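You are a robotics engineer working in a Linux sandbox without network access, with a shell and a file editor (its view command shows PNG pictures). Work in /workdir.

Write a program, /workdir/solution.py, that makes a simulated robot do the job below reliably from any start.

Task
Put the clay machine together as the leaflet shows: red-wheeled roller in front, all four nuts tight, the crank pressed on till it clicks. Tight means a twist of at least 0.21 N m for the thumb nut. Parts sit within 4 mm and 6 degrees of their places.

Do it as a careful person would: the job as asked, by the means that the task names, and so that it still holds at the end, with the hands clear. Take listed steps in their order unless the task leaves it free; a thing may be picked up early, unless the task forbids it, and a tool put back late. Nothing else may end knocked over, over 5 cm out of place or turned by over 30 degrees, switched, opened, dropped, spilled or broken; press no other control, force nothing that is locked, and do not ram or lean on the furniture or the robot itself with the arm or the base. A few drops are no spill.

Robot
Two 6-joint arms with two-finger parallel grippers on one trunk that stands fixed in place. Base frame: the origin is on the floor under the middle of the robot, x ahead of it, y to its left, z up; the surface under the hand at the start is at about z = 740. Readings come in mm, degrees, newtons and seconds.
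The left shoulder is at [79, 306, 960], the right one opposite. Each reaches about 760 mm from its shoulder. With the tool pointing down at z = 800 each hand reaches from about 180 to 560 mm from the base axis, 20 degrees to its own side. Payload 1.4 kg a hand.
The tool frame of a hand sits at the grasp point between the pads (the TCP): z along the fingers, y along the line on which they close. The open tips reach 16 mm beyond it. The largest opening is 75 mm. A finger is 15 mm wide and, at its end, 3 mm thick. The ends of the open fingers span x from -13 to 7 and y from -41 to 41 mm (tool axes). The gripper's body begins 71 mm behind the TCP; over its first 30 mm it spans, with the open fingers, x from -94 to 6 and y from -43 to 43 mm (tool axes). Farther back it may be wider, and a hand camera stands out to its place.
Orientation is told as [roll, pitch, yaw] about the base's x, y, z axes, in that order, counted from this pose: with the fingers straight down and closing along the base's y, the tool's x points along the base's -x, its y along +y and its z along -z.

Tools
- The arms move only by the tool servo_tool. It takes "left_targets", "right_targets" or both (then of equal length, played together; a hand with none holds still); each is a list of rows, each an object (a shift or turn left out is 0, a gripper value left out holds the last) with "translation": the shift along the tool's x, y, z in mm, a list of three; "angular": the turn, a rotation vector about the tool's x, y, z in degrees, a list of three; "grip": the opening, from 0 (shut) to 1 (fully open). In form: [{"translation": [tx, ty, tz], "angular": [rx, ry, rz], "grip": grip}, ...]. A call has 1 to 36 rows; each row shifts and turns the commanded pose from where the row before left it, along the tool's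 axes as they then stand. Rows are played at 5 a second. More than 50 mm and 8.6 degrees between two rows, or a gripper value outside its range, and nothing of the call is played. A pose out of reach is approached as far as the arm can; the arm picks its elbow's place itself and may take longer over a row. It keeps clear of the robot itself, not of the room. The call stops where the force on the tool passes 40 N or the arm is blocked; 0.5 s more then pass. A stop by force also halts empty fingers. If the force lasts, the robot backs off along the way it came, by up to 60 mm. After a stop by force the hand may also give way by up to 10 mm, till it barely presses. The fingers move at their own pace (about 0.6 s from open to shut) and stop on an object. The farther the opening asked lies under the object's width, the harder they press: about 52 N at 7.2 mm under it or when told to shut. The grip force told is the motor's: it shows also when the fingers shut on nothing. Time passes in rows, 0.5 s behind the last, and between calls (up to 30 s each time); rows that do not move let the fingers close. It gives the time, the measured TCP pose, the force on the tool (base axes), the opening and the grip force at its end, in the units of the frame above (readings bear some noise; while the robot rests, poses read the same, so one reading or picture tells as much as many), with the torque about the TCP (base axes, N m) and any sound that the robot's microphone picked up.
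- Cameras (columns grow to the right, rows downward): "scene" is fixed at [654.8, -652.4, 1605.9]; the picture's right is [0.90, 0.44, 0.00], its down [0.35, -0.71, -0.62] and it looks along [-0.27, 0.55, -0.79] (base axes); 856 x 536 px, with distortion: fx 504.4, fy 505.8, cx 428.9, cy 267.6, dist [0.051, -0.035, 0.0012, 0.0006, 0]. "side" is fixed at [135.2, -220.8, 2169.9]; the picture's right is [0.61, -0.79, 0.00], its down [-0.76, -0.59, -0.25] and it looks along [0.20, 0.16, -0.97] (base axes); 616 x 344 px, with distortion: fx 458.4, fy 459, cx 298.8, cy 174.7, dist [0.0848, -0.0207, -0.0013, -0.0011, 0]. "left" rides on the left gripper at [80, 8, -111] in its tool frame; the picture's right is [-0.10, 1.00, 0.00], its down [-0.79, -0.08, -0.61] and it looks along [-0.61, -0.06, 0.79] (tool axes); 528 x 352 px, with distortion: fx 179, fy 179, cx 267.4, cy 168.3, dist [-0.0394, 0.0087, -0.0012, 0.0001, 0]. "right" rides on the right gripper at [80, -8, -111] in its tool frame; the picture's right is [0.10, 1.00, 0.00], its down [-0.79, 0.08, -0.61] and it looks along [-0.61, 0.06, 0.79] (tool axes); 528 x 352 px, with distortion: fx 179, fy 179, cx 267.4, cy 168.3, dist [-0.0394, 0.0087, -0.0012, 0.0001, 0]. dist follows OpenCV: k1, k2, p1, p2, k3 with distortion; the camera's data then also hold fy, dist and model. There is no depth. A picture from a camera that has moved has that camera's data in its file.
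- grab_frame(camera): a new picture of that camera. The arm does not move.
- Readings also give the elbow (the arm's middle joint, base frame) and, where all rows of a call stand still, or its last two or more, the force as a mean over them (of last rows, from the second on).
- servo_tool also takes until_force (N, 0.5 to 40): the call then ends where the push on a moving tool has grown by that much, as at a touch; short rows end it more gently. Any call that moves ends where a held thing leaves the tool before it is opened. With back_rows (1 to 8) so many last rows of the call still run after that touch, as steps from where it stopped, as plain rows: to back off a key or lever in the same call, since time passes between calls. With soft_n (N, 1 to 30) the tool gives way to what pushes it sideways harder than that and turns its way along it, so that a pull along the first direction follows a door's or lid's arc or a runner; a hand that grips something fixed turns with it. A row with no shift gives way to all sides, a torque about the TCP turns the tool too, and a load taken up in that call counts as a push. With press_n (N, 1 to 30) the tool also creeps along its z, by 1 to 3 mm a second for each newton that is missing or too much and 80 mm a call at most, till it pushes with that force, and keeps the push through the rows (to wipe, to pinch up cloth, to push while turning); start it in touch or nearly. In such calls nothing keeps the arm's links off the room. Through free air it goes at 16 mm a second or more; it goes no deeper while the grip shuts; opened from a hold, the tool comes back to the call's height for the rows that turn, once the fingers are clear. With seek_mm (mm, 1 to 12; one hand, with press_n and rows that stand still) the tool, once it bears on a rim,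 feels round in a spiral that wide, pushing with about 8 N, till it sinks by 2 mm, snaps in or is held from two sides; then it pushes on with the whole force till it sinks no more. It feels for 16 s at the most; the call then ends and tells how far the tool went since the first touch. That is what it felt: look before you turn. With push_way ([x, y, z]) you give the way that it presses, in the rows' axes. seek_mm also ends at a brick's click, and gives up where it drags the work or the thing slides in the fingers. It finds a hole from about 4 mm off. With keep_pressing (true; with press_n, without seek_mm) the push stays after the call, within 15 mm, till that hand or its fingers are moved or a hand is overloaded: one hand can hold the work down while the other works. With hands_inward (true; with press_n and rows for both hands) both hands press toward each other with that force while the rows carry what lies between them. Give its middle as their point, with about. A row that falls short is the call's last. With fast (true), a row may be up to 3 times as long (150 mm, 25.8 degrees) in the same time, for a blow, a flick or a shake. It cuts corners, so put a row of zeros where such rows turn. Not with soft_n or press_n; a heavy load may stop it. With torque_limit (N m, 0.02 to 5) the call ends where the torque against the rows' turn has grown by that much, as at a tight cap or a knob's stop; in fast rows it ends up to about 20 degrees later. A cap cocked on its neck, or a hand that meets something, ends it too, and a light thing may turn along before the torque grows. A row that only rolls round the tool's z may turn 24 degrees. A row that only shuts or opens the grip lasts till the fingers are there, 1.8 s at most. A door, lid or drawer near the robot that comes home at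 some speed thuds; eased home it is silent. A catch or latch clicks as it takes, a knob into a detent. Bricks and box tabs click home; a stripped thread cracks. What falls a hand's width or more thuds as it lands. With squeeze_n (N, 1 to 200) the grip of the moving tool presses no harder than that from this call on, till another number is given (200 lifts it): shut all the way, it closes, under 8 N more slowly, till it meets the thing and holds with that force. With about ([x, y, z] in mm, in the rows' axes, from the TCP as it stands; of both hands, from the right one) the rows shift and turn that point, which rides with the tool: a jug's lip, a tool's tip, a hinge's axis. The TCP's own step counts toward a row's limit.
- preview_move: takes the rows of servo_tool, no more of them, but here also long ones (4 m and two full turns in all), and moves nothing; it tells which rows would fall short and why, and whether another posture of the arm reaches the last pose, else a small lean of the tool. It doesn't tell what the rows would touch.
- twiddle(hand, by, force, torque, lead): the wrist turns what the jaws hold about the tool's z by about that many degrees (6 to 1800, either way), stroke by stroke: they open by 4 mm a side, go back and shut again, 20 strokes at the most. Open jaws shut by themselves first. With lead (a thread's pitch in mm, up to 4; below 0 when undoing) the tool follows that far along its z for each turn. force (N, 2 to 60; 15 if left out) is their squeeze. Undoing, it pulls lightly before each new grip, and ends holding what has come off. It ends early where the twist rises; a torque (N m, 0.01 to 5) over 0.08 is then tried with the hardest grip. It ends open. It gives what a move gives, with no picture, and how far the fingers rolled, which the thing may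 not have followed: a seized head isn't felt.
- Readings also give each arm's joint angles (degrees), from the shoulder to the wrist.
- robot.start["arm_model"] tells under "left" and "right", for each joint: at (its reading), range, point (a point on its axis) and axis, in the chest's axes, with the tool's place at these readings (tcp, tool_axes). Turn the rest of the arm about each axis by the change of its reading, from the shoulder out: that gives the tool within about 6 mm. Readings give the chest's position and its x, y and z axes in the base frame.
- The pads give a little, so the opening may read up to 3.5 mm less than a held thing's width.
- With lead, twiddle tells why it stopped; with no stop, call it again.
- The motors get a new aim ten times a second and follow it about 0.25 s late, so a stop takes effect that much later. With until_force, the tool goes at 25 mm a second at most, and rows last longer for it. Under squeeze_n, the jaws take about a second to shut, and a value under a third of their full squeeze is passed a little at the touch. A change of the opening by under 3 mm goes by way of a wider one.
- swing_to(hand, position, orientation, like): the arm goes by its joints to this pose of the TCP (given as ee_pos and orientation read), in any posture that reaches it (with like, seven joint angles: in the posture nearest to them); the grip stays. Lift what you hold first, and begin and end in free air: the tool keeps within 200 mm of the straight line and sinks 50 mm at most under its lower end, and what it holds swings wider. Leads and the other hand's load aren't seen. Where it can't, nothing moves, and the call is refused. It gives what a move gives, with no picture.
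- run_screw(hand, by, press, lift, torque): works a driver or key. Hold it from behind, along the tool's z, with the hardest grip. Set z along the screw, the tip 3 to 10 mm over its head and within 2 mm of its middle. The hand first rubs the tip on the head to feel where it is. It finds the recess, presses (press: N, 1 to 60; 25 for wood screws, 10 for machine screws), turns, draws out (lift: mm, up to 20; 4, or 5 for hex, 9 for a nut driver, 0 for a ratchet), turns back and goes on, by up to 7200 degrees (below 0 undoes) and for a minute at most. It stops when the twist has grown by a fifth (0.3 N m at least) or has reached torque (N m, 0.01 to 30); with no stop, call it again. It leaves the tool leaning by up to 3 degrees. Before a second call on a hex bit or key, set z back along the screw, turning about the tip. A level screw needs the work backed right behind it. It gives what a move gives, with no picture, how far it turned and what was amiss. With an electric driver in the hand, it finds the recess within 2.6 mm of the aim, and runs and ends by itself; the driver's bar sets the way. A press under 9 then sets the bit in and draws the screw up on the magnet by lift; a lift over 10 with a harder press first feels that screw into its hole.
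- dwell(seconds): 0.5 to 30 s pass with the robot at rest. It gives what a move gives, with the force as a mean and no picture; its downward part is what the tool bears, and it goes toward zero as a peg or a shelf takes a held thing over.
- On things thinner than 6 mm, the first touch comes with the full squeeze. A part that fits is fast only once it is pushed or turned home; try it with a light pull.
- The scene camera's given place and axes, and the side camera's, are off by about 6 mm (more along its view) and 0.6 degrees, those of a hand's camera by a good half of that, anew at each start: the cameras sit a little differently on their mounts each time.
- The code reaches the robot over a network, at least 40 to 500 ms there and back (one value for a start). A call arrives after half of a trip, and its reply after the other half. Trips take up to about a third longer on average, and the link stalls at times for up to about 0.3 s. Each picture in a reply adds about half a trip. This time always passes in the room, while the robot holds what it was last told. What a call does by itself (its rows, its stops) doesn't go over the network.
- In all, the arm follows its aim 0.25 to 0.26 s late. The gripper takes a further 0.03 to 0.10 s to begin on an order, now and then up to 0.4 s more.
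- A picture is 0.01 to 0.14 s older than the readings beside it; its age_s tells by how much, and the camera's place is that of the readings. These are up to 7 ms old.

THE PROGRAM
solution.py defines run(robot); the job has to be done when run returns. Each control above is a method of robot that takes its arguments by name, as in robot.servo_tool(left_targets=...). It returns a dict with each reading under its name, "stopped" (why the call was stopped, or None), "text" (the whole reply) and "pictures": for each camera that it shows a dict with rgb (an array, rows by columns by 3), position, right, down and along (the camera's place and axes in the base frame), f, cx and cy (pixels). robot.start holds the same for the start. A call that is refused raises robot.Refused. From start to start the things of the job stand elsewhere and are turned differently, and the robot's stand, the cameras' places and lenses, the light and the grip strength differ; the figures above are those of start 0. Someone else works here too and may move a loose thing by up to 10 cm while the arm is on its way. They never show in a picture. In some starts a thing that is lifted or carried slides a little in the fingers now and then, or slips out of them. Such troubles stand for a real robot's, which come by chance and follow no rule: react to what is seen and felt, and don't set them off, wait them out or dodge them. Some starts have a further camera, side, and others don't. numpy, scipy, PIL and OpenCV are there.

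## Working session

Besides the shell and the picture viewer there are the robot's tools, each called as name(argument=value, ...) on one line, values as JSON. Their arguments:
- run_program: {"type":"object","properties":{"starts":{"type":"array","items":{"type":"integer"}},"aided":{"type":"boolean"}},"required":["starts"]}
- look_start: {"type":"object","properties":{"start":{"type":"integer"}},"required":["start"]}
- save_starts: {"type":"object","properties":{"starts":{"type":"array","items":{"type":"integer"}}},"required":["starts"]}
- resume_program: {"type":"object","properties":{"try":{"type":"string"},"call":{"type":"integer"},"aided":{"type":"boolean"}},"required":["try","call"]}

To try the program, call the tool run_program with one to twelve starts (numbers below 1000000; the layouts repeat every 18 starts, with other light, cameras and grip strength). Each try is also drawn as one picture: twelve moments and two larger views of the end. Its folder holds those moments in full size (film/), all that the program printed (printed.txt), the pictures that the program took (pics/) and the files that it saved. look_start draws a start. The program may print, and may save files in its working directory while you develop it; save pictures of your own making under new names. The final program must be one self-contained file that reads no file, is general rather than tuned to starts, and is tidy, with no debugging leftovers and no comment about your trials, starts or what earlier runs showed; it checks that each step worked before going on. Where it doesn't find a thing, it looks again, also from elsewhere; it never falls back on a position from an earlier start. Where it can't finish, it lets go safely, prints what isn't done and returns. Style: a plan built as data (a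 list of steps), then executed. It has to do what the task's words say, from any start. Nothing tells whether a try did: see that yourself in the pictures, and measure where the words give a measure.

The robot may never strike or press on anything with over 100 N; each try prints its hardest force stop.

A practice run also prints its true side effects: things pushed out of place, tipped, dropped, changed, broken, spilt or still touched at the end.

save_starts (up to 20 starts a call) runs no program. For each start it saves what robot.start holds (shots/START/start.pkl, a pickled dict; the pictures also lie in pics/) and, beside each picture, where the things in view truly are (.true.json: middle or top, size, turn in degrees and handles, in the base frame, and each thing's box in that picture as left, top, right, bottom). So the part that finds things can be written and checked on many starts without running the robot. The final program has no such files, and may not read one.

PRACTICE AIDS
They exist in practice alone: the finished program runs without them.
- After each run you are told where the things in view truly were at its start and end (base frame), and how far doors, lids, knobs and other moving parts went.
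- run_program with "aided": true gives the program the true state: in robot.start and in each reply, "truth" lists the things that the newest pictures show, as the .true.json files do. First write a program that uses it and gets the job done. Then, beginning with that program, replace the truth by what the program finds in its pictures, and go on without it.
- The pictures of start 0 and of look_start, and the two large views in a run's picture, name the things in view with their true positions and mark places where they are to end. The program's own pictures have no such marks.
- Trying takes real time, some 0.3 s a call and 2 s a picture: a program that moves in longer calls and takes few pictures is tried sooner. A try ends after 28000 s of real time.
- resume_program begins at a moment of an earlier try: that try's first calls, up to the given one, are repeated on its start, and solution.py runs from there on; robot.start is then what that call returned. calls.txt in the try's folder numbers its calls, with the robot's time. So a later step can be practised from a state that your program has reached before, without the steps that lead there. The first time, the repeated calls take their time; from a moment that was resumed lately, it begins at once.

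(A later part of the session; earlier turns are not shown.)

```bash
cd /workdir && cat src/35_finding.py src/40_hand.py src/45_grasps.py
```

```text
# ---------------------------------------------------------------- finding things on the table

def table_search(view, shape, centre, reach, yaws, keep=2):
    """The most promising level places of a shape near a point."""
    back = inverse(view.camera)
    step = 2.2 * carry(back, centre)[2] / view.focal[0]
    grid = lattice(span(reach, step), span(reach, step), [0])
    found = []
    for yaw in yaws:
        place = back @ flat_pose(*centre, yaw)
        points, tangents = view.visible_edges(shape, place)
        if len(points) >= 12:
            some = thin_out(len(points), 120)
            seen = carry(place, points[some])
            pixels = view.project(seen + (grid @ back[:3, :3].T)[:, None])
            scores = view.edge_score(pixels, view.normals(seen, tangents[some] @ place[:3, :3].T), 2.0)
            found.append((scores.max(), flat_pose(*(centre + grid[scores.argmax()]), yaw)))
    return [place for _, place in sorted(found, key=lambda pair: -pair[0])[:keep]]


def frames_in(view):
    """Places at which the frame fits the teal patches of a picture, each with its score."""
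    red, green, blue = np.moveaxis(view.rgb.astype(float), -1, 0)
    teal = (green - red > 0.22 * green + 3) & (blue > 0.7 * green) & (blue < 1.25 * green)
    teal = cv2.morphologyEx(teal.astype(np.uint8) * view.free, cv2.MORPH_CLOSE, np.ones((3, 3)))
    _, _, sizes, middles = cv2.connectedComponentsWithStats(teal)
    for patch in 1 + np.argsort(-sizes[1:, cv2.CC_STAT_AREA])[:3]:
        ray, eye = view.camera[:3, :3] @ view.rays(middles[patch])[0], view.camera[:3, 3]
        centre = eye + ray * (TABLE + 25 - eye[2]) / ray[2] - 25 * EZ
        if ray[2] < 0 and np.hypot(*centre[:2]) < 850:
            for guess in table_search(view, FRAME.shape, centre, 45, np.arange(-70, 71, 5)):
                for shift in (0, -18, 18):
                    fit = fit_shape(view, FRAME.shape, inverse(view.camera) @ guess @ pose((0, shift, 0)),
                                    spread([20, 20, 1], [0.3, 0.3, 10]))
                    if fit.score > 0.45:
                        yield fit.score, levelled(view.camera @ fit.place, TABLE)


def leaflet_in(views, frame):
    """The place, behind the frame, at which the leaflet's outline fits the pictures best."""
    centre, yaws = carry(frame, (270, 0, 0)), yaw_of(frame) + span(12, 3)
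    places = [place for view in views for place in table_search(view, LEAFLET.shape, centre, 170, yaws, 1)]

    def fits(place):
        return [fit_shape(view, LEAFLET.shape, inverse(view.camera) @ place, spread([6, 6, 2], [0.3, 0.3, 2]))
                for view in views]

    best = max(map(fits, places), key=lambda found: sum(max(fit.support, 0) for fit in found))
    fit, view = max(zip(best, views), key=lambda pair: pair[0].support)
    return levelled(view.camera @ fit.place, TABLE)


def ramp(values, low, high):
    return np.clip((values - low) / (high - low), 0, 1)


def tints_of(view, frame):
    """How clearly each pixel has each of the parts' colours, judged against the table's."""
    logs = np.log(cv2.GaussianBlur(view.rgb.astype(np.float32), (0, 0), 0.6) + 8)
    ground = carry(inverse(view.camera) @ frame, lattice(np.arange(-220, 170, 8), span(450, 8), [0]))
    ground = ground[view.shows(ground)]
    table = view.sample(logs, view.project(ground)) if len(ground) > 30 else logs[view.free > 0]
    red, green, blue = np.moveaxis(logs - np.median(table, axis=0), -1, 0)
    light, warm, yellow = (red + green + blue) / 3, red - green, green - blue
    plain = ramp(abs(warm), 0.25, 0.12) * ramp(abs(yellow + 0.04), 0.3, 0.16)
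    return {"red": ramp(warm, 0.35, 0.6), "blue": ramp(yellow, -0.22, -0.42), "brass": ramp(yellow, 0.32, 0.48),
            "teal": ramp(warm, -0.25, -0.42) * ramp(yellow, -0.35, -0.2), "dark": plain * ramp(light, -0.35, -0.6),
            "pale": plain * ramp(light, -0.1, 0.15), "grey": plain * ramp(light, -1.0, -0.6)}


def paint_share(view, kind, place):
    """How well the picture has a part's colour where the part would be (camera axes)."""
    spots = carry(place, kind.paint[1])
    spots = spots[view.shows(spots)]
    return view.sample(view.tints[kind.paint[0]], view.project(spots)).mean() if len(spots) else 0.5


@cache
def outline_of(kind):
    """Points and directions of a part's outline as it is seen from above."""
    eye = np.array([0, 0, 5000.0])
    points, tangents = kind.shape.contours(eye)
    keep = (abs(points[:, 2] - kind.top) < 1) & (abs(tangents[:, 2]) < 0.5) & ~kind.shape.hides(eye, points)
    some = np.flatnonzero(keep)[thin_out(keep.sum(), 48)]
    return points[some], tangents[some]


def likely_places(view, kind, area, reach):
    """Slides a part's outline and colour over the table as the picture shows it; gives the best level places.

    The search covers reach (x, y) millimetres to either side of the pose area.
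    """
    cell, pad = 3, 38
    rows, columns = (2 * (np.array(reach) // cell + pad) + 1).astype(int)
    grid = lattice((np.arange(rows) - rows // 2) * cell, (np.arange(columns) - columns // 2) * cell, [kind.rest + kind.top])
    plane = inverse(view.camera) @ area
    seen = carry(plane, grid)
    shown = np.flatnonzero(view.shows(seen) & (np.linalg.norm(seen, axis=1) < 4.5 * view.focal[0]))
    if len(shown) < 100:
        return []
    pixels = view.project(seen[shown])
    slopes = [view.project(seen[shown] + plane[:3, axis]) - pixels for axis in (0, 1)]
    layers = np.zeros((9, rows * columns), np.float32)
    for way, angle in enumerate(np.arange(8) * np.pi / 8):
        along = np.cos(angle) * slopes[0] + np.sin(angle) * slopes[1]
        layers[way, shown] = view.edge_score(pixels[:, None], along[:, None, ::-1] * [-1, 1], 1.6)
    layers[8, shown] = view.tints[kind.paint[0]][tuple(np.rint(pixels[:, ::-1]).astype(int).T)]
    layers = layers.reshape(9, rows, columns)

    def gather(ways, points):
        total = np.zeros((rows - 2 * pad, columns - 2 * pad), np.float32)
        for way, (i, j) in zip(ways, np.rint(points[:, :2] / cell).astype(int)):
            total += layers[way, pad + i:rows - pad + i, pad + j:columns - pad + j]
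        return total / len(points)

    points, tangents = outline_of(kind)
    step = np.degrees(6 / np.linalg.norm(points[:, :2], axis=1).max())
    yaws, scores = np.arange(0, 360 / len(kind.turns), step), []
    for yaw in yaws:
        rotation = turn(EZ, yaw).T
        ways = np.rint(np.arctan2(*(tangents @ rotation)[:, 1::-1].T) * 8 / np.pi).astype(int) % 8
        scores.append((gather(ways, points @ rotation) + 0.05) * gather([8] * len(points), kind.paint[1] @ rotation))
    best, turned = np.max(scores, axis=0), np.argmax(scores, axis=0)
    places = []
    while len(places) < kind.count + 2 and best.max() > 0.11:
        i, j = np.unravel_index(best.argmax(), best.shape)
        places.append(area @ flat_pose(*grid[(i + pad) * columns + j + pad, :2], kind.rest, yaws[turned[i, j]]))
        best[max(i - 6, 0):i + 7, max(j - 6, 0):j + 7] = 0
    return places


def parts_in(view, kinds, area, reach, standing):
    """Loose parts that a picture seems to show, each with how convincing it is; standing things may hide them."""
    back = inverse(view.camera)
    screens = [(thing.kind.shape, back @ thing.place) for thing in standing]
    for kind in kinds:
        for place in likely_places(view, kind, area, reach):
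            if not any(Thing(kind, place).overlaps(thing, 4 if thing.kind is LEAFLET else -1) for thing in standing):
                fit = max((fit_shape(view, kind.shape, back @ place @ flat_pose(0, 0, 0, flip),
                                     spread([6, 6, 1.5], [0.7, 0.7, 5]), screens)
                           for flip in ((0, 180) if kind is COVER else (0,))), key=lambda fit: fit.support)
                whole = len(view.visible_edges(kind.shape, fit.place, whole=True)[0])
                merit = (fit.score - 0.3) * paint_share(view, kind, fit.place) * min(fit.count / (0.8 * whole + 4), 1) ** 2
                if merit > 0.04:
                    yield merit, Thing(kind, levelled(view.camera @ fit.place, TABLE + kind.rest))


def alike(a, b):
    """Whether two sightings may be of one and the same part."""
    period = 360 / len(a.kind.turns)
    twist = abs(wrap((yaw_of(a.place) - yaw_of(b.place)) * 360 / period)) * period / 360
    return a.kind is b.kind and a.distance(b.place) < 18 and twist < 12


def agree_on(sightings, wanted):
    """The most convincing parts that do not overlap; wanted gives the number of each kind."""
    groups = []
    for merit, thing in sorted(sightings, key=lambda sighting: -sighting[0]):
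        group = next((group for group in groups if alike(group[0][1], thing)), None)
        if group is None:
            groups.append(group := [])
        group.append((merit, thing))
    chosen = []
    for merit, thing in sorted(((sum(merit * 0.6 ** rank for rank, (merit, _) in enumerate(group)), group[0][1])
                                for group in groups), key=lambda pair: -pair[0]):
        thing.merit = merit  # dev
        room = sum(other.kind is thing.kind for other in chosen) < wanted[thing.kind]
        if merit > 0.13 and room and not any(thing.overlaps(other) for other in chosen):
            chosen.append(thing)
    return chosen
# ---------------------------------------------------------------- a hand with its camera

class Setback(Exception):
    """Something did not go as planned; the step may be tried again."""


def tool_pose(position, azimuth, pitch=0.0, roll=0.0):
    """The fingers point down, pitched forward toward the azimuth; roll tilts the line on which they close."""
    return pose(position, turn(EZ, azimuth) @ turn(EX, roll) @ turn(EY, -pitch) * [-1, 1, -1])


class Hand:
    """One arm, steered by where its tool truly is."""

    CRUISE = TABLE + 205

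    def __init__(self, robot, side):
        self.robot, self.side = robot, side
        self.drive = Drive(robot, side)
        self.linkage = self.drive.linkage
        self.calibration = Calibration(self.linkage, pose((500, 0, TABLE)))
        self.parked = np.array([-45, -12, 107, 69, 90, 0.0])
        self.load = self.grasped = self.held = self.hold = None
        view, outline = View(robot.start["pictures"][side]), finger_outline(self.drive.width)
        guess = inverse(view.camera) @ read_pose(robot.start, side)
        fits = [fit_shape(view, outline, guess, spread(3, 0.4), start=s) for s in sweep(view, outline, guess, 3.5, 0)]
        self.mount = max(fits, key=lambda fit: fit.score, default=Fit(guess)).place

    def tool(self):
        return self.calibration.tool(self.drive.angles, self.drive.slack)

    def distance(self, point):
        """How far a point lies from the axis on which the whole arm turns."""
        return np.linalg.norm((point - self.linkage.points[0])[:2])

    def load_place(self):
        return self.tool() @ self.held

    def look(self):
        view = View(self.robot.grab_frame(camera=self.side)["pictures"][self.side])
        view.camera = self.tool() @ inverse(self.mount)
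        view.mask_gripper(self.mount, self.drive.width)
        return view

    def room(self, tools):
        """The degrees that each joint has left at these poses, as it is read and as it truly stands."""
        low, high = self.linkage.limits.T + [[4, 4, 28, 4, 8, 4], [-98, -4, -25, -4, -8, -4]]
        angles = np.array([self.calibration.angles(tools), self.linkage.solve(tools)])
        return np.minimum(angles - low, high - angles).min(0)

    def strain(self, tools):
        """How near its limits the arm is at these poses: zero at ease, infinite where it must not go."""
        room = self.room(tools) / [32, 8, 20, 8, 8, 8]
        return np.where(room < 0, np.inf, 2 * np.maximum(1 - room, 0) ** 2).sum(-1)

    def within_reach(self, tool):
        """The pose, drawn in toward the shoulder and tilted outward as far as the arm needs."""
        inward = unit((self.linkage.points[0] - tool[:3, 3]) * [1, 1, 0])
        steps, tilts = lattice(np.arange(-60, 240, 5), np.arange(0, 41, 2.5)).T
        rotations = Rotation.from_rotvec(np.outer(tilts, np.cross(EZ, inward)), degrees=True).as_matrix()
        choices = poses(tool[:3, 3] + np.outer(steps, inward), rotations @ tool[:3, :3])
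        return choices[np.argmin(self.strain(choices) + abs(steps) / 25 + tilts / 8)]

    def line(self, start, end, pace):
        """Joint angles that take the tool straight from pose to pose, at about pace millimetres a row."""
        first, last = self.calibration.angles(np.array([start, end]))
        count = max(np.linalg.norm(end[:3, 3] - start[:3, 3]) / pace, abs(last - first).max() / 6)
        share = eased(int(count) + 3)[:, None]
        arc = self.calibration.tool(first + share * (last - first))
        straight = start[:3, 3] + share * (end[:3, 3] - start[:3, 3])
        allowed = np.minimum(self.room(arc), 0) - 1
        for bow in np.linspace(0, 1, 6):
            tools = poses(straight + bow * (arc[:, :3, 3] - straight), arc[:, :3, :3])
            if (self.room(tools) > allowed).all():
                break
        return self.calibration.angles(tools, np.clip((last - first) / 0.3, -1, 1))

    def curve(self, tools):
        """Joint angles for a close sequence of poses."""
        return self.calibration.angles(tools, np.clip(np.gradient(self.calibration.angles(tools), axis=0) / 0.1, -1, 1))

    def glide(self, *targets, pace=10.0, grip=None, free=True):
        """Moves straight through the targets."""
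        if self.room(np.array(targets)).min() < -2.5:
            raise Setback(f"the {self.side} arm cannot reach there")
        if self.drive.adrift:
            self.drive.anchor()
        corners = [self.tool(), *targets]
        path = np.vstack([self.line(a, b, pace) for a, b in zip(corners, corners[1:])])
        if not self.drive.follow(path, grip, free):
            raise Setback(f"the {self.side} arm was stopped ({self.drive.reply['stopped']})")

    def travel(self, target, grip=None):
        """Goes to a pose high over everything that stands on the table."""
        hanging = 0 if self.load is None else -carry(target @ self.held, self.load.kind.shape.points)[:, 2].min() + target[2, 3]
        height = self.CRUISE + max(0, hanging - 35)
        corners = [self.within_reach(lifted(end, height - end[2, 3])) for end in (self.tool(), target)
                   if end[2, 3] < height - 15]
        self.glide(*corners, target, pace=25, grip=grip)

    def park(self):
        self.travel(self.calibration.tool(self.parked))

    def grip(self, width, **options):
        self.drive.send([self.drive.aim] * 2, {0: width}, **options)
        return self.drive.width
# ---------------------------------------------------------------- choosing how to take a part

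PITCHES = np.arange(-15, 46, 7.5)


@dataclass(eq=False)
class Grip:
    tool: np.ndarray
    spot: np.ndarray
    azimuth: float
    pitch: float
    width: float

    def askew(self, skew, roll, gap=0.0):
        """The tool's pose when turned about the hold by skew and tilted across the jaws by roll."""
        about = pose(self.spot + 5 * EZ, turn(EZ, self.azimuth))
        raised = (self.width + gap) / 2 * abs(np.sin(np.radians(roll)))
        return lifted(about @ pose(rotation=turn(EZ, skew) @ turn(EX, roll)) @ inverse(about) @ self.tool, 0.7 * raised)


@cache
def grips_of(kind):
    """All ways to hold a part: the tool's pose in the part's axes, the hold and the pitch."""
    grips = []
    for (spot, azimuth, width), pitch in product(kind.holds, PITCHES):
        tool = tool_pose((0, 0, 0), azimuth, pitch)
        drop = -carry(tool, np.vstack(finger_sections(0, 1)))[:, 2].min()
        tool[:3, 3] = spot + drop * EZ - 0.15 * pitch * turn(EZ, azimuth)[:, 0]
        grips.append(Grip(tool, np.array(spot, float), azimuth, pitch, width))
    return grips


def clearance(points, things):
    return min([30.0, *(thing.gap(points) for thing in things)])


def crowding(gap, wanted):
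    return np.inf if gap < 0.2 * wanted else max(0.0, 1 - gap / wanted) ** 2 * 3


def cheapest(costs, extra, most=40):
    """The lowest sum of a known cost and one that is dear to find out, and its index."""
    best, choice = np.inf, None
    for index in np.argsort(costs)[:most]:
        if costs[index] >= best:
            break
        total = costs[index] + extra(index)
        if total < best:
            best, choice = total, index
    return best, choice


@dataclass(eq=False)
class Way:
    """A tool pose for taking or setting down a part, with the part's place and what speaks against it."""

    cost: float = np.inf
    tool: np.ndarray = None
    place: np.ndarray = None
    opening: float = 75.0


def way_to_take(hand, thing, grip, others):
    kind = thing.kind
    tilts = list(product(span(kind.skew, 9), span(max(16, kind.lean), 4)))
    places = np.array([thing.place @ flat_pose(0, 0, 0, angle) for angle in kind.turns])
    tools = (places[:, None] @ np.array([grip.askew(*tilt) for tilt in tilts])).reshape(-1, 4, 4)
    skews, rolls = np.tile(tilts, (len(places), 1)).T
    costs = hand.strain(tools) + (skews / 22) ** 2 + (rolls / 9) ** 2
    needed = grip.width / np.cos(np.radians(skews)) + 24 * abs(np.tan(np.radians(skews)))
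    openings = np.minimum(needed + kind.opening, 75).round()

    def crowded(index):
        points = carry(tools[index], gripper_points(openings[index]))
        body = points[np.linalg.norm(points - tools[index, :3, 3], axis=1) > 60]
        return crowding(min(clearance(points, others), thing.gap(body), body[:, 2].min() - TABLE), 12)

    cost, index = cheapest(costs, crowded)
    return Way() if index is None else Way(cost, tools[index], places[index // len(tilts)], openings[index])


def way_to_set(hand, kind, grip, goal, others, rise):
    """The best way to bring a part straight down to its goal from rise mm above it."""
    rolls = span(kind.lean, 2)
    places = np.array([goal @ flat_pose(0, 0, 0, angle) for angle in kind.turns])
    tools = (places[:, None] @ np.array([grip.askew(0, roll) for roll in rolls])).reshape(-1, 4, 4)
    costs = np.maximum(hand.strain(tools), hand.strain(lifted(tools, rise))) + np.tile(rolls / 7, len(places)) ** 2

    def crowded(index):
        points = carry(tools[index], gripper_points(round(grip.width + 6)))
        body = points[points[:, 2] > tools[index, 2, 3] + 12]
        return crowding(min(clearance(body, others), body[:, 2].min() - TABLE), 8)

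    cost, index = cheapest(costs, crowded)
    return Way() if index is None else Way(cost, tools[index], places[index // len(rolls)])


@dataclass(eq=False)
class Carry:
    """One trip of a part in one hand; spot is a free place on the table, if it does not go to the machine."""

    cost: float
    hand: Hand = None
    thing: Thing = None
    grip: Grip = None
    spot: np.ndarray = None


def free_spots(thing, others, ground):
    """Level places for a part, within the ground that is known to be table and well clear of other things."""
    low, high = ground.min_bound, ground.max_bound
    spots = []
    for x, y, yaw in lattice(np.arange(low[0], high[0], 30), np.arange(low[1], high[1], 30), np.arange(0, 360, 30)):
        place = flat_pose(x, y, TABLE + thing.kind.rest, yaw)
        outline = carry(place, thing.kind.shape.points[::6])
        if (outline[:, :2] @ ground.equations[:, :2].T + ground.equations[:, 2]).max() < 0:
            if clearance(outline, others) > 22:
                spots.append(place)
    return np.array(spots).reshape(-1, 4, 4)


def plan_carry(hands, thing, others, setting, ground):
    """The first trip of the best way to the machine: straight there, or by a stop on the table.

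    setting(hand, grip) gives the cost of fitting the part with that grip.
    """
    options = list(product(hands, grips_of(thing.kind)))
    habit = np.array([((grip.pitch - 20) / 30) ** 2 + np.hypot(*grip.spot[:2]) / 50 for _, grip in options])
    taking = habit + [way_to_take(hand, thing, grip, others).cost for hand, grip in options]
    fitting = habit + [setting(hand, grip) for hand, grip in options]
    best = np.argmin(taking + fitting)
    direct = Carry(taking[best] + fitting[best], options[best][0], thing, options[best][1])
    detour = taking.min() + fitting.min() + 3
    spots = free_spots(thing, others, ground) if detour < direct.cost else []
    if len(spots) == 0:
        return direct
    there = np.array([hand.strain(spots @ grip.tool) for hand, grip in options])
    first, second = there + taking[:, None], there + fitting[:, None]

    def crowded(index):
        ends = options[first[:, index].argmin()], options[second[:, index].argmin()]
        return sum(way_to_take(hand, Thing(thing.kind, spots[index]), grip, others).cost for hand, grip in ends)

    trips = np.linalg.norm(spots[:, :2, 3] - thing.place[:2, 3], axis=1) / 400
    cost, index = cheapest(first.min(0) + second.min(0) + trips + 3, crowded)
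    if cost >= direct.cost:
        return direct
    hand, grip = options[first[:, index].argmin()]
    return Carry(cost, hand, thing, grip, spots[index])
```

```bash
cd /workdir && cat src/50_bench.py src/60_handling.py
```

```text
# ---------------------------------------------------------------- keeping track of the table

# Where a hand looks: a point in the machine's axes, then the hand's swing, pitch and distance.
BEARINGS = [((0, 10, 50), 0, 20, 205), ((0, 10, 50), 65, 15, 170), ((0, 10, 50), -60, 20, 170)]
LOOKOUTS = [((x, side * y, 0), 0, pitch, 215) for side in (1, -1) for x, y, pitch in ((0, 260, 0), (-160, 200, -5))]


class Bench:
    """The two hands, and what they know about the things on the table."""

    def __init__(self, robot):
        self.robot = robot
        self.hands = [Hand(robot, side) for side in ("left", "right")]
        self.fixed = {name: View(picture).camera for name, picture in robot.start["pictures"].items()
                      if name not in ("left", "right")}
        self.things, self.phantoms = [], []
        self.frame = self.ground = None

    def get_ready(self):
        """Finds the frame, shows it to the hands from several sides, and finds the loose parts."""
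        views = self.find_frame()
        self.things += [self.frame, Thing(LEAFLET, leaflet_in(views, self.frame.place), True)]
        self.hands = [hand for hand in self.hands if hand.distance(self.frame.place[:3, 3]) < 760]
        for hand in self.hands:
            for spot in BEARINGS:
                self.look_at(hand, *spot)
            views += [self.look_at(hand, *spot) for spot in LOOKOUTS if self.nearest_hand(spot[0]) is hand]
        self.take_stock(views)
        self.ground = ConvexHull(np.vstack([thing.points()[:, :2] for thing in self.things if thing.kind is not LEAFLET]))

    def overview(self):
        """New pictures from the cameras that are fixed in the room."""
        views = {name: View(self.robot.grab_frame(camera=name)["pictures"][name]) for name in self.fixed}
        for name, view in views.items():
            view.camera = self.fixed[name]
        return views

    def find_frame(self):
        """Places the frame, and lines the fixed cameras up with it; gives their pictures."""
        views = [(name, View(self.robot.start["pictures"][name])) for name in self.fixed]
        for hand in self.hands:
            hand.park()
        views += self.overview().items()
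        found = [(score, name, place) for name, view in views for score, place in frames_in(view)]
        for hand, heading in product(self.hands, (-30, 0, 35)):
            if not found:
                self.make_way(hand)
                hand.travel(hand.calibration.tool(np.r_[-heading * np.sign(hand.linkage.points[0, 1]), hand.parked[1:]]))
                found = [(score, hand.side, place) for score, place in frames_in(hand.look())]
        if not found:
            raise Setback("the machine's frame is nowhere to be seen")
        found.sort(key=lambda sighting: -sighting[0])
        self.robot.note(frames=found)  # dev
        self.frame = Thing(FRAME, found[0][2], True)
        for name in self.fixed:
            agreeing = [place for _, camera, place in found if camera == name and self.frame.distance(place) < 60]
            if agreeing:
                self.fixed[name] = self.frame.place @ inverse(agreeing[0]) @ self.fixed[name]
        for name, view in views:
            view.camera = self.fixed[name]
        return [view for _, view in views]

    def others(self, *things):
        """All that stands or lies, but for the given things."""
        return [other for other in self.things if other not in things and all(other is not hand.load for hand in self.hands)]

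    def nearest_hand(self, point):
        return min(self.hands, key=lambda hand: hand.distance(carry(self.frame.place, point)))

    def make_way(self, hand=None):
        """Takes the other hand out of the way of this one."""
        for other in self.hands:
            if other is not hand and abs(other.drive.angles - other.parked)[0] > 3:
                other.park()

    def screens(self, hand, view, thing):
        """What may hide a thing from a camera, as shapes with their places in the camera's axes."""
        back = inverse(view.camera)
        near = [(other.kind.shape, back @ other.place) for other in self.others(thing)
                if other.kind is not LEAFLET and other.distance(thing.place) < 200]
        return near + ([] if hand.load in (None, thing) else [(hand.load.kind.shape, hand.mount @ hand.held)])

    def refit(self, hand, view, thing, sigma, place=None):
        """Fits a thing near the place where it is believed to be; sigma is how far it may have moved."""
        shape, screens = thing.kind.shape, self.screens(hand, view, thing)
        guess = inverse(view.camera) @ (thing.place if place is None else place)
        doubt = hand.calibration.doubt(hand.drive.angles, hand.drive.slack, inverse(hand.mount) @ guess)
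        doubt = 4 * doubt + np.diag(sigma ** 2)
        reach = 1.5 * np.degrees(np.sqrt(np.diag(doubt)[:3].max()) / np.linalg.norm(guess[:3, 3]))
        roll = 1.5 * np.degrees(np.sqrt(doubt[5, 5]))
        starts = [guess, *(sweep(view, shape, guess, min(reach, 12), min(roll, 9), screens) if reach > 1.2 else [])]
        return max((fit_shape(view, shape, guess, doubt, screens, start) for start in starts), key=lambda fit: fit.support)

    def learn(self, hand, view, fit, place, loose=0):
        hand.calibration.learn(hand.drive.angles, hand.drive.slack, inverse(hand.mount) @ fit.place,
                               fit.covariance + loose, place)
        view.camera = hand.tool() @ inverse(hand.mount)

    def observe(self, hand):
        """Takes a picture; where it shows the frame well, that tells where the hand truly is."""
        view = hand.look()
        fit = self.refit(hand, view, self.frame, spread(1, 0.3))
        before = hand.tool()  # dev
        if fit.score > 0.42 and fit.count > 80:
            self.learn(hand, view, fit, self.frame.place)
        view.tints = tints_of(view, self.frame.place)
        self.robot.note(frame=(fit.score, fit.count), camera=view.camera, mount=hand.mount, moved=as_six(inverse(before) @ hand.tool()))  # dev
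        return view

    def look_at(self, hand, point, swing, pitch, distance):
        """Takes a picture of a point (machine axes), with the hand swung sideways and pitched forward."""
        point = carry(self.frame.place, point)
        toward = point - hand.linkage.points[0]
        heading = np.degrees(np.arctan2(toward[1], toward[0]))
        self.make_way(hand)
        hand.travel(hand.within_reach(tool_pose(point, heading + swing, pitch) @ pose((-15, 0, -distance))))
        return self.observe(hand)

    def missing(self):
        """How many parts of each kind are not accounted for."""
        counts = {kind: kind.count - sum(thing.kind is kind for thing in self.things) for kind in PARTS}
        return {kind: count for kind, count in counts.items() if count > 0}

    def take_stock(self, views):
        """Looks through pictures for the parts that are not accounted for."""
        wanted, sightings = self.missing(), []
        for view in views:
            view.tints = tints_of(view, self.frame.place)
            sightings += parts_in(view, wanted, self.frame.place @ pose((-20, 0, 0)), (290, 540), self.others())
        self.things += agree_on([(merit, thing) for merit, thing in sightings
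                                 if sum(alike(thing, phantom) for phantom in self.phantoms) < 2], wanted)
        self.robot.note(stock=[(t.kind.name, t.place, t.merit) for t in self.things if t.kind in wanted and not t.fitted])  # dev

    def lose(self, thing):
        """Gives up the belief in a thing's place."""
        self.things.remove(thing)
        self.phantoms.append(thing)

    def search(self, kind):
        """Looks from one place after another until all parts of a kind are accounted for."""
        if kind in self.missing():
            self.make_way()
            self.take_stock(self.overview().values())
        for swing, spot in product((0, 40), LOOKOUTS):
            if kind in self.missing():
                self.take_stock([self.look_at(self.nearest_hand(spot[0]), spot[0], swing, *spot[2:])])

    def locate(self, hand, view, thing, sigma):
        """Finds a lying part again in a picture."""
        kind = thing.kind
        fit = self.refit(hand, view, thing, sigma)
        if kind is COVER:
            reverse = self.refit(hand, view, thing, sigma, thing.place @ flat_pose(0, 0, 0, 180))
            self.robot.note(reverse=(fit.support, reverse.support))  # dev
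            fit = reverse if reverse.support > 1.1 * fit.support else fit
        self.robot.note(part=(kind.name, fit.score, fit.count, view.camera @ fit.place), paint=paint_share(view, kind, fit.place))  # dev
        if fit.score < 0.4 or paint_share(view, kind, fit.place) < 0.3:
            return False
        level = np.diag(spread([99, 99, 0.4], [0.3, 0.3, 60]) ** 2)
        self.learn(hand, view, fit, levelled(view.camera @ fit.place, TABLE + kind.rest), level)
        thing.place = levelled(view.camera @ fit.place, TABLE + kind.rest)
        return True

    def check_load(self, hand, view):
        """Sees how the part sits between the pads, where it may have slid or swung."""
        shape, expected = hand.load.kind.shape, hand.mount @ hand.grasped
        back = hand.grasped[:3, :3].T
        turned = np.kron(np.eye(2), back)
        turned[:3, 3:] = back @ np.cross(np.eye(3), -hand.grasped[:3, 3])
        rock = 2.5 if hand.hold.width > 30 else 0.6
        firm, loose = (turned @ np.diag(sigma ** 2) @ turned.T
                       for sigma in (spread([0.6, 0.3, 0.6], [rock, 0.5, rock]), spread([8, 0.4, 8], [rock, 12, rock])))
        fit = fit_shape(view, shape, expected, firm, widths=(2, 1.2, 0.7))
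        slides = [hand.mount @ pose((x, 0, z), turn(EY, swing)) @ hand.grasped
                  for x, z, swing in [(0, 0, 0), *lattice((-4, 4), (-3, 5), (-8, 0, 8))]]
        slid = max((fit_shape(view, shape, expected, loose, start=start) for start in slides), key=lambda f: f.support)
        before = fit  # dev
        if slid.score > 0.35 and slid.support > 1.4 * fit.support:
            fit, hand.grasped = slid, inverse(hand.mount) @ slid.place
        hand.held = inverse(hand.mount) @ fit.place
        self.robot.note(load=(hand.load.kind.name, fit.score, fit.count, hand.held, as_six(inverse(expected) @ fit.place), fit is slid, (before.support, slid.support), as_six(inverse(expected) @ slid.place)))  # dev
        return fit.score > 0.25

    def inspect(self, hand, thing, rise):
        """Where a part lies that was let go up to rise mm over its place in the machine."""
        view = self.observe(hand)
        guess, screens = inverse(view.camera) @ thing.place, self.screens(hand, view, thing)
        fits = [fit_shape(view, thing.kind.shape, guess @ pose((0, 0, height)), spread([1.2, 1.2, 5], [2, 2, 1.5]), screens)
                for height in np.arange(0, rise + 8, 8)]
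        fit = max(fits, key=lambda fit: fit.support * (1.25 if fit is fits[0] else 1))
        self.robot.note(part=(thing.kind.name, fit.score, fit.count, view.camera @ fit.place), seen=as_six(inverse(guess) @ fit.place))  # dev
        return view.camera @ fit.place if fit.score > 0.35 else None
# ---------------------------------------------------------------- taking and setting down

def close_on(hand, thing, grip, way):
    """Comes down around a part and shuts the fingers on it."""
    aim = way.tool
    hand.glide(aim, pace=6, grip=way.opening)
    for _ in range(3):
        miss = hand.tool()[:3, 3] - way.tool[:3, 3]
        hand.robot.note(miss=miss)  # dev
        if np.hypot(*miss[:2]) < 3 and -3 < miss[2] < 1.5:
            break
        aim = shifted(aim, -0.6 * np.clip(miss, -4, 4))
        hand.glide(lifted(aim, 12), aim, pace=5, free=False)
    width = hand.grip(0)
    if not grip.width - 4 < width < grip.width + 3:
        hand.grip(way.opening)
        raise Setback(f"the fingers closed to {width:.0f} mm on the {thing.kind.name}")
    tool, hold = hand.tool(), pose(grip.spot + 5 * EZ, turn(EZ, grip.azimuth))
    lying, across = way.place @ hold, tool[:3, 1]
    along = unit(np.cross(across, EZ))
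    squared = np.c_[along, across, np.cross(along, across)] if grip.width < 30 else lying[:3, :3]
    centred = lying[:3, 3] - across * ((lying[:3, 3] - tool[:3, 3]) @ across)
    hand.grasped = hand.held = inverse(tool) @ pose(centred, squared) @ inverse(hold)
    hand.load, hand.hold, hand.drive.weight = thing, grip, thing.kind.weight


def take(bench, trip):
    """Picks a part up from where it lies."""
    hand, thing, grip = trip.hand, trip.thing, trip.grip

    def way():
        found = way_to_take(hand, thing, grip, bench.others(thing))
        if found.tool is None:
            raise Setback(f"the {thing.kind.name} cannot be taken as planned")
        return found

    bench.robot.tag = "take " + thing.kind.name  # dev
    bench.make_way(hand)
    for move, height, sigma in ((hand.travel, 75, spread([9, 9, 1], [0.5, 0.5, 4])),
                                (hand.glide, 28, spread([2, 2, 0.5], [0.5, 0.5, 1]))):
        chosen = way()
        move(hand.within_reach(lifted(chosen.tool, height)), grip=chosen.opening)
        view = bench.observe(hand)
        if not bench.locate(hand, view, thing, sigma):
            bench.lose(thing)
            bench.take_stock([view])
            raise Setback(f"the {thing.kind.name} is not where it was")
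    close_on(hand, thing, grip, way())
    hand.glide(hand.within_reach(lifted(hand.tool(), 45)))


def let_go(hand, place, wider=7.0):
    """Opens the fingers a little and draws them up clear of the part."""
    thing, hand.load, hand.drive.weight = hand.load, None, 0.0
    thing.place = place
    hand.drive.relax()
    hand.grip(hand.drive.width + wider)
    tool = hand.tool()
    hand.glide(lifted(tool, 25), hand.within_reach(lifted(tool, 70)), pace=8, free=False)


def hover(bench, hand, place):
    """Brings the held part to a place in the air, and makes sure how it is held."""
    hand.travel(hand.within_reach(place @ inverse(hand.held)))
    if not bench.check_load(hand, bench.observe(hand)):
        raise Setback(f"the {hand.load.kind.name} does not sit in the fingers as it should")


def lay_down(bench, hand, spot):
    bench.robot.tag = "lay"  # dev
    hand.travel(hand.within_reach(lifted(spot, 40) @ inverse(hand.held)))
    bench.check_load(hand, bench.observe(hand))
    hand.glide(hand.within_reach(lifted(spot, -3) @ inverse(hand.held)), pace=5, free=False)
    let_go(hand, levelled(hand.load_place(), spot[2, 3]), 16)


# ---------------------------------------------------------------- fitting parts into the machine

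def find_way_in(bench, hand, mouth, axes=np.eye(3), doubt=(1.0, 0.8), catch=1.4):
    """Brings the held part against the mouth of a close fit, touch by touch, until it sinks in.

    The part goes in against the third of the axes (machine axes). Along the first two, doubt is how far the mouth
    may lie off, and catch how near the part must come. Each touch on the rim makes the spots around it less likely.
    """
    axes = bench.frame.place[:3, :3] @ axes
    out = axes[:, 2]
    spots = lattice(span(6, 0.4), span(6, 0.4))
    chances = (1 + ((spots / doubt) ** 2).sum(1) / 4) ** -3
    caught = np.exp(-0.5 * ((spots[:, None] - spots) ** 2).sum(2) / np.hypot(0.6 * catch, 0.5) ** 2)
    drift, twist = np.zeros(2), 0.0
    for touch in range(20):
        wanted = spots[(caught @ chances).argmax()]
        swivel = (0, 0, 0, 0, 0.5, -0.5)[touch % 6] * (1 + touch // 12)
        aim = pose(mouth[:3, 3] + axes[:, :2] @ (wanted - drift), turn(out, swivel - twist) @ mouth[:3, :3]) @ inverse(hand.held)
        hand.glide(shifted(aim, 9 * out), shifted(aim, -10 * out), pace=4, free=False)
        place = hand.load_place()
        landed = axes.T @ (place[:3, 3] - mouth[:3, 3])
        bench.robot.note(touch=(wanted, landed, wrap(yaw_of(place) - yaw_of(mouth))))  # dev
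        if landed[2] < -4.5:
            return
        chances = chances * (1 - 0.85 * np.exp(-(((spots - landed[:2]) ** 2).sum(1) / catch ** 2) ** 2))
        drift += 0.5 * np.clip(landed[:2] - wanted, -3, 3)
        twist += 0.4 * np.clip(np.degrees(rotvec(place[:3, :3] @ mouth[:3, :3].T) @ out) - swivel, -1, 1)
        if touch % 3 == 2:
            hand.glide(shifted(hand.tool(), 18 * out), free=False)
            bench.check_load(hand, bench.observe(hand))
    hand.glide(shifted(hand.tool(), 25 * out), free=False)
    raise Setback(f"the {hand.load.kind.name} does not go in")


def onto_studs(bench, hand, mouth):
    """Starts a part on its studs; gives the mouth's place as it was felt."""
    find_way_in(bench, hand, mouth)
    return shifted(mouth, (hand.load_place() - mouth)[:3, 3] * (1, 1, 0))


def into_slots(bench, hand, mouth):
    """Starts a roller between the blocks: one end first and against its block, then the other."""
    along, back = bench.frame.place[:3, 1], inverse(hand.held)
    tilts = {end: pose(mouth[:3, 3], turn(bench.frame.place[:3, 0], -5 * end) @ mouth[:3, :3]) @ back for end in (1, -1)}
    end = min(tilts, key=lambda end: hand.strain(lifted(tilts[end], 10)))
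    clear = shifted(tilts[end], -2.5 * end * along)
    hand.glide(lifted(clear, 16), clear, pace=4, free=False)
    bench.robot.note(touch=(np.zeros(2), as_six(inverse(mouth) @ hand.load_place())[:3], end))  # dev
    level = shifted(mouth, 3 * end * along)
    hand.glide(shifted(tilts[end], 4 * end * along), lifted(level, -9) @ back, pace=3, free=False)
    bench.robot.note(touch=(np.zeros(2), as_six(inverse(mouth) @ hand.load_place())[:3], end))  # dev
    return mouth


def into_bay(bench, hand, mouth):
    """Starts a part that has room around it; gives the place to aim at so that it arrives in the middle."""
    hand.glide(lifted(mouth, -10) @ inverse(hand.held), pace=8)
    return shifted(mouth, -0.6 * np.clip((hand.load_place() - mouth)[:3, 3], -2, 2) * (1, 1, 0))


def release_height(bench, hand, tool):
    """How high above a pose the fingers have room to open."""
    points = carry(tool, gripper_points(round(hand.hold.width + 5)))
    return next((h for h in range(0, 22, 2) if clearance(points + h * EZ, bench.others()) > 0.3), 22)


def lower(bench, hand, goal):
    """Slides the held part down to its goal in stages, easing off where it binds; tells what is left."""
    stalls = 0
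    while True:
        place = hand.load_place()
        left = place[2, 3] - goal[2, 3]
        if left < 1.5 or stalls == 3:
            return left
        aim = lifted(goal, max(left - 18, -4)) @ inverse(hand.held)
        hand.glide(*([lifted(goal, left + 5) @ inverse(hand.held)] if stalls else []), aim, pace=5, free=False)
        stalls = stalls + 1 if place[2, 3] - hand.load_place()[2, 3] < min(5, left / 2) else 0
        bench.robot.note(seat=(goal[2, 3] - TABLE, as_six(inverse(goal) @ hand.load_place())))  # dev


def set_in(bench, hand, step):
    """Brings the held part down to its seat, lets go of it and sees that it lies right; if not, it starts over."""
    thing, grip = hand.load, hand.hold
    bench.robot.tag = "set " + thing.kind.name  # dev
    for _ in range(3):
        way = step.way(bench, hand, grip)
        if way.tool is None:
            raise Setback(f"the {thing.kind.name} cannot be set in as planned")
        goal = way.tool @ inverse(grip.tool)
        hover(bench, hand, lifted(goal, step.entry + 20))
        goal = lifted(step.start(bench, hand, lifted(goal, step.entry)), -step.entry)
        lower(bench, hand, lifted(goal, release_height(bench, hand, goal @ inverse(hand.held))))
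        rise = hand.load_place()[2, 3] - way.place[2, 3]
        let_go(hand, way.place)
        seen = bench.inspect(hand, thing, rise)
        if seen is None:
            bench.lose(thing)
            raise Setback(f"the {thing.kind.name} is not in the machine")
        if seen[2, 3] - way.place[2, 3] < 5.5 and tilt_of(seen) < 5:
            thing.fitted = True
            return
        place = lifted(way.place, seen[2, 3] - way.place[2, 3])
        again = Way(0, place @ inverse(way.place) @ way.tool, place, grip.width + 10)
        hand.glide(hand.within_reach(lifted(again.tool, 30)), grip=again.opening)
        close_on(hand, thing, grip, again)
        hand.glide(lifted(way.tool, step.entry + 12), free=False)
    raise Setback(f"the {thing.kind.name} does not settle in its place")
```

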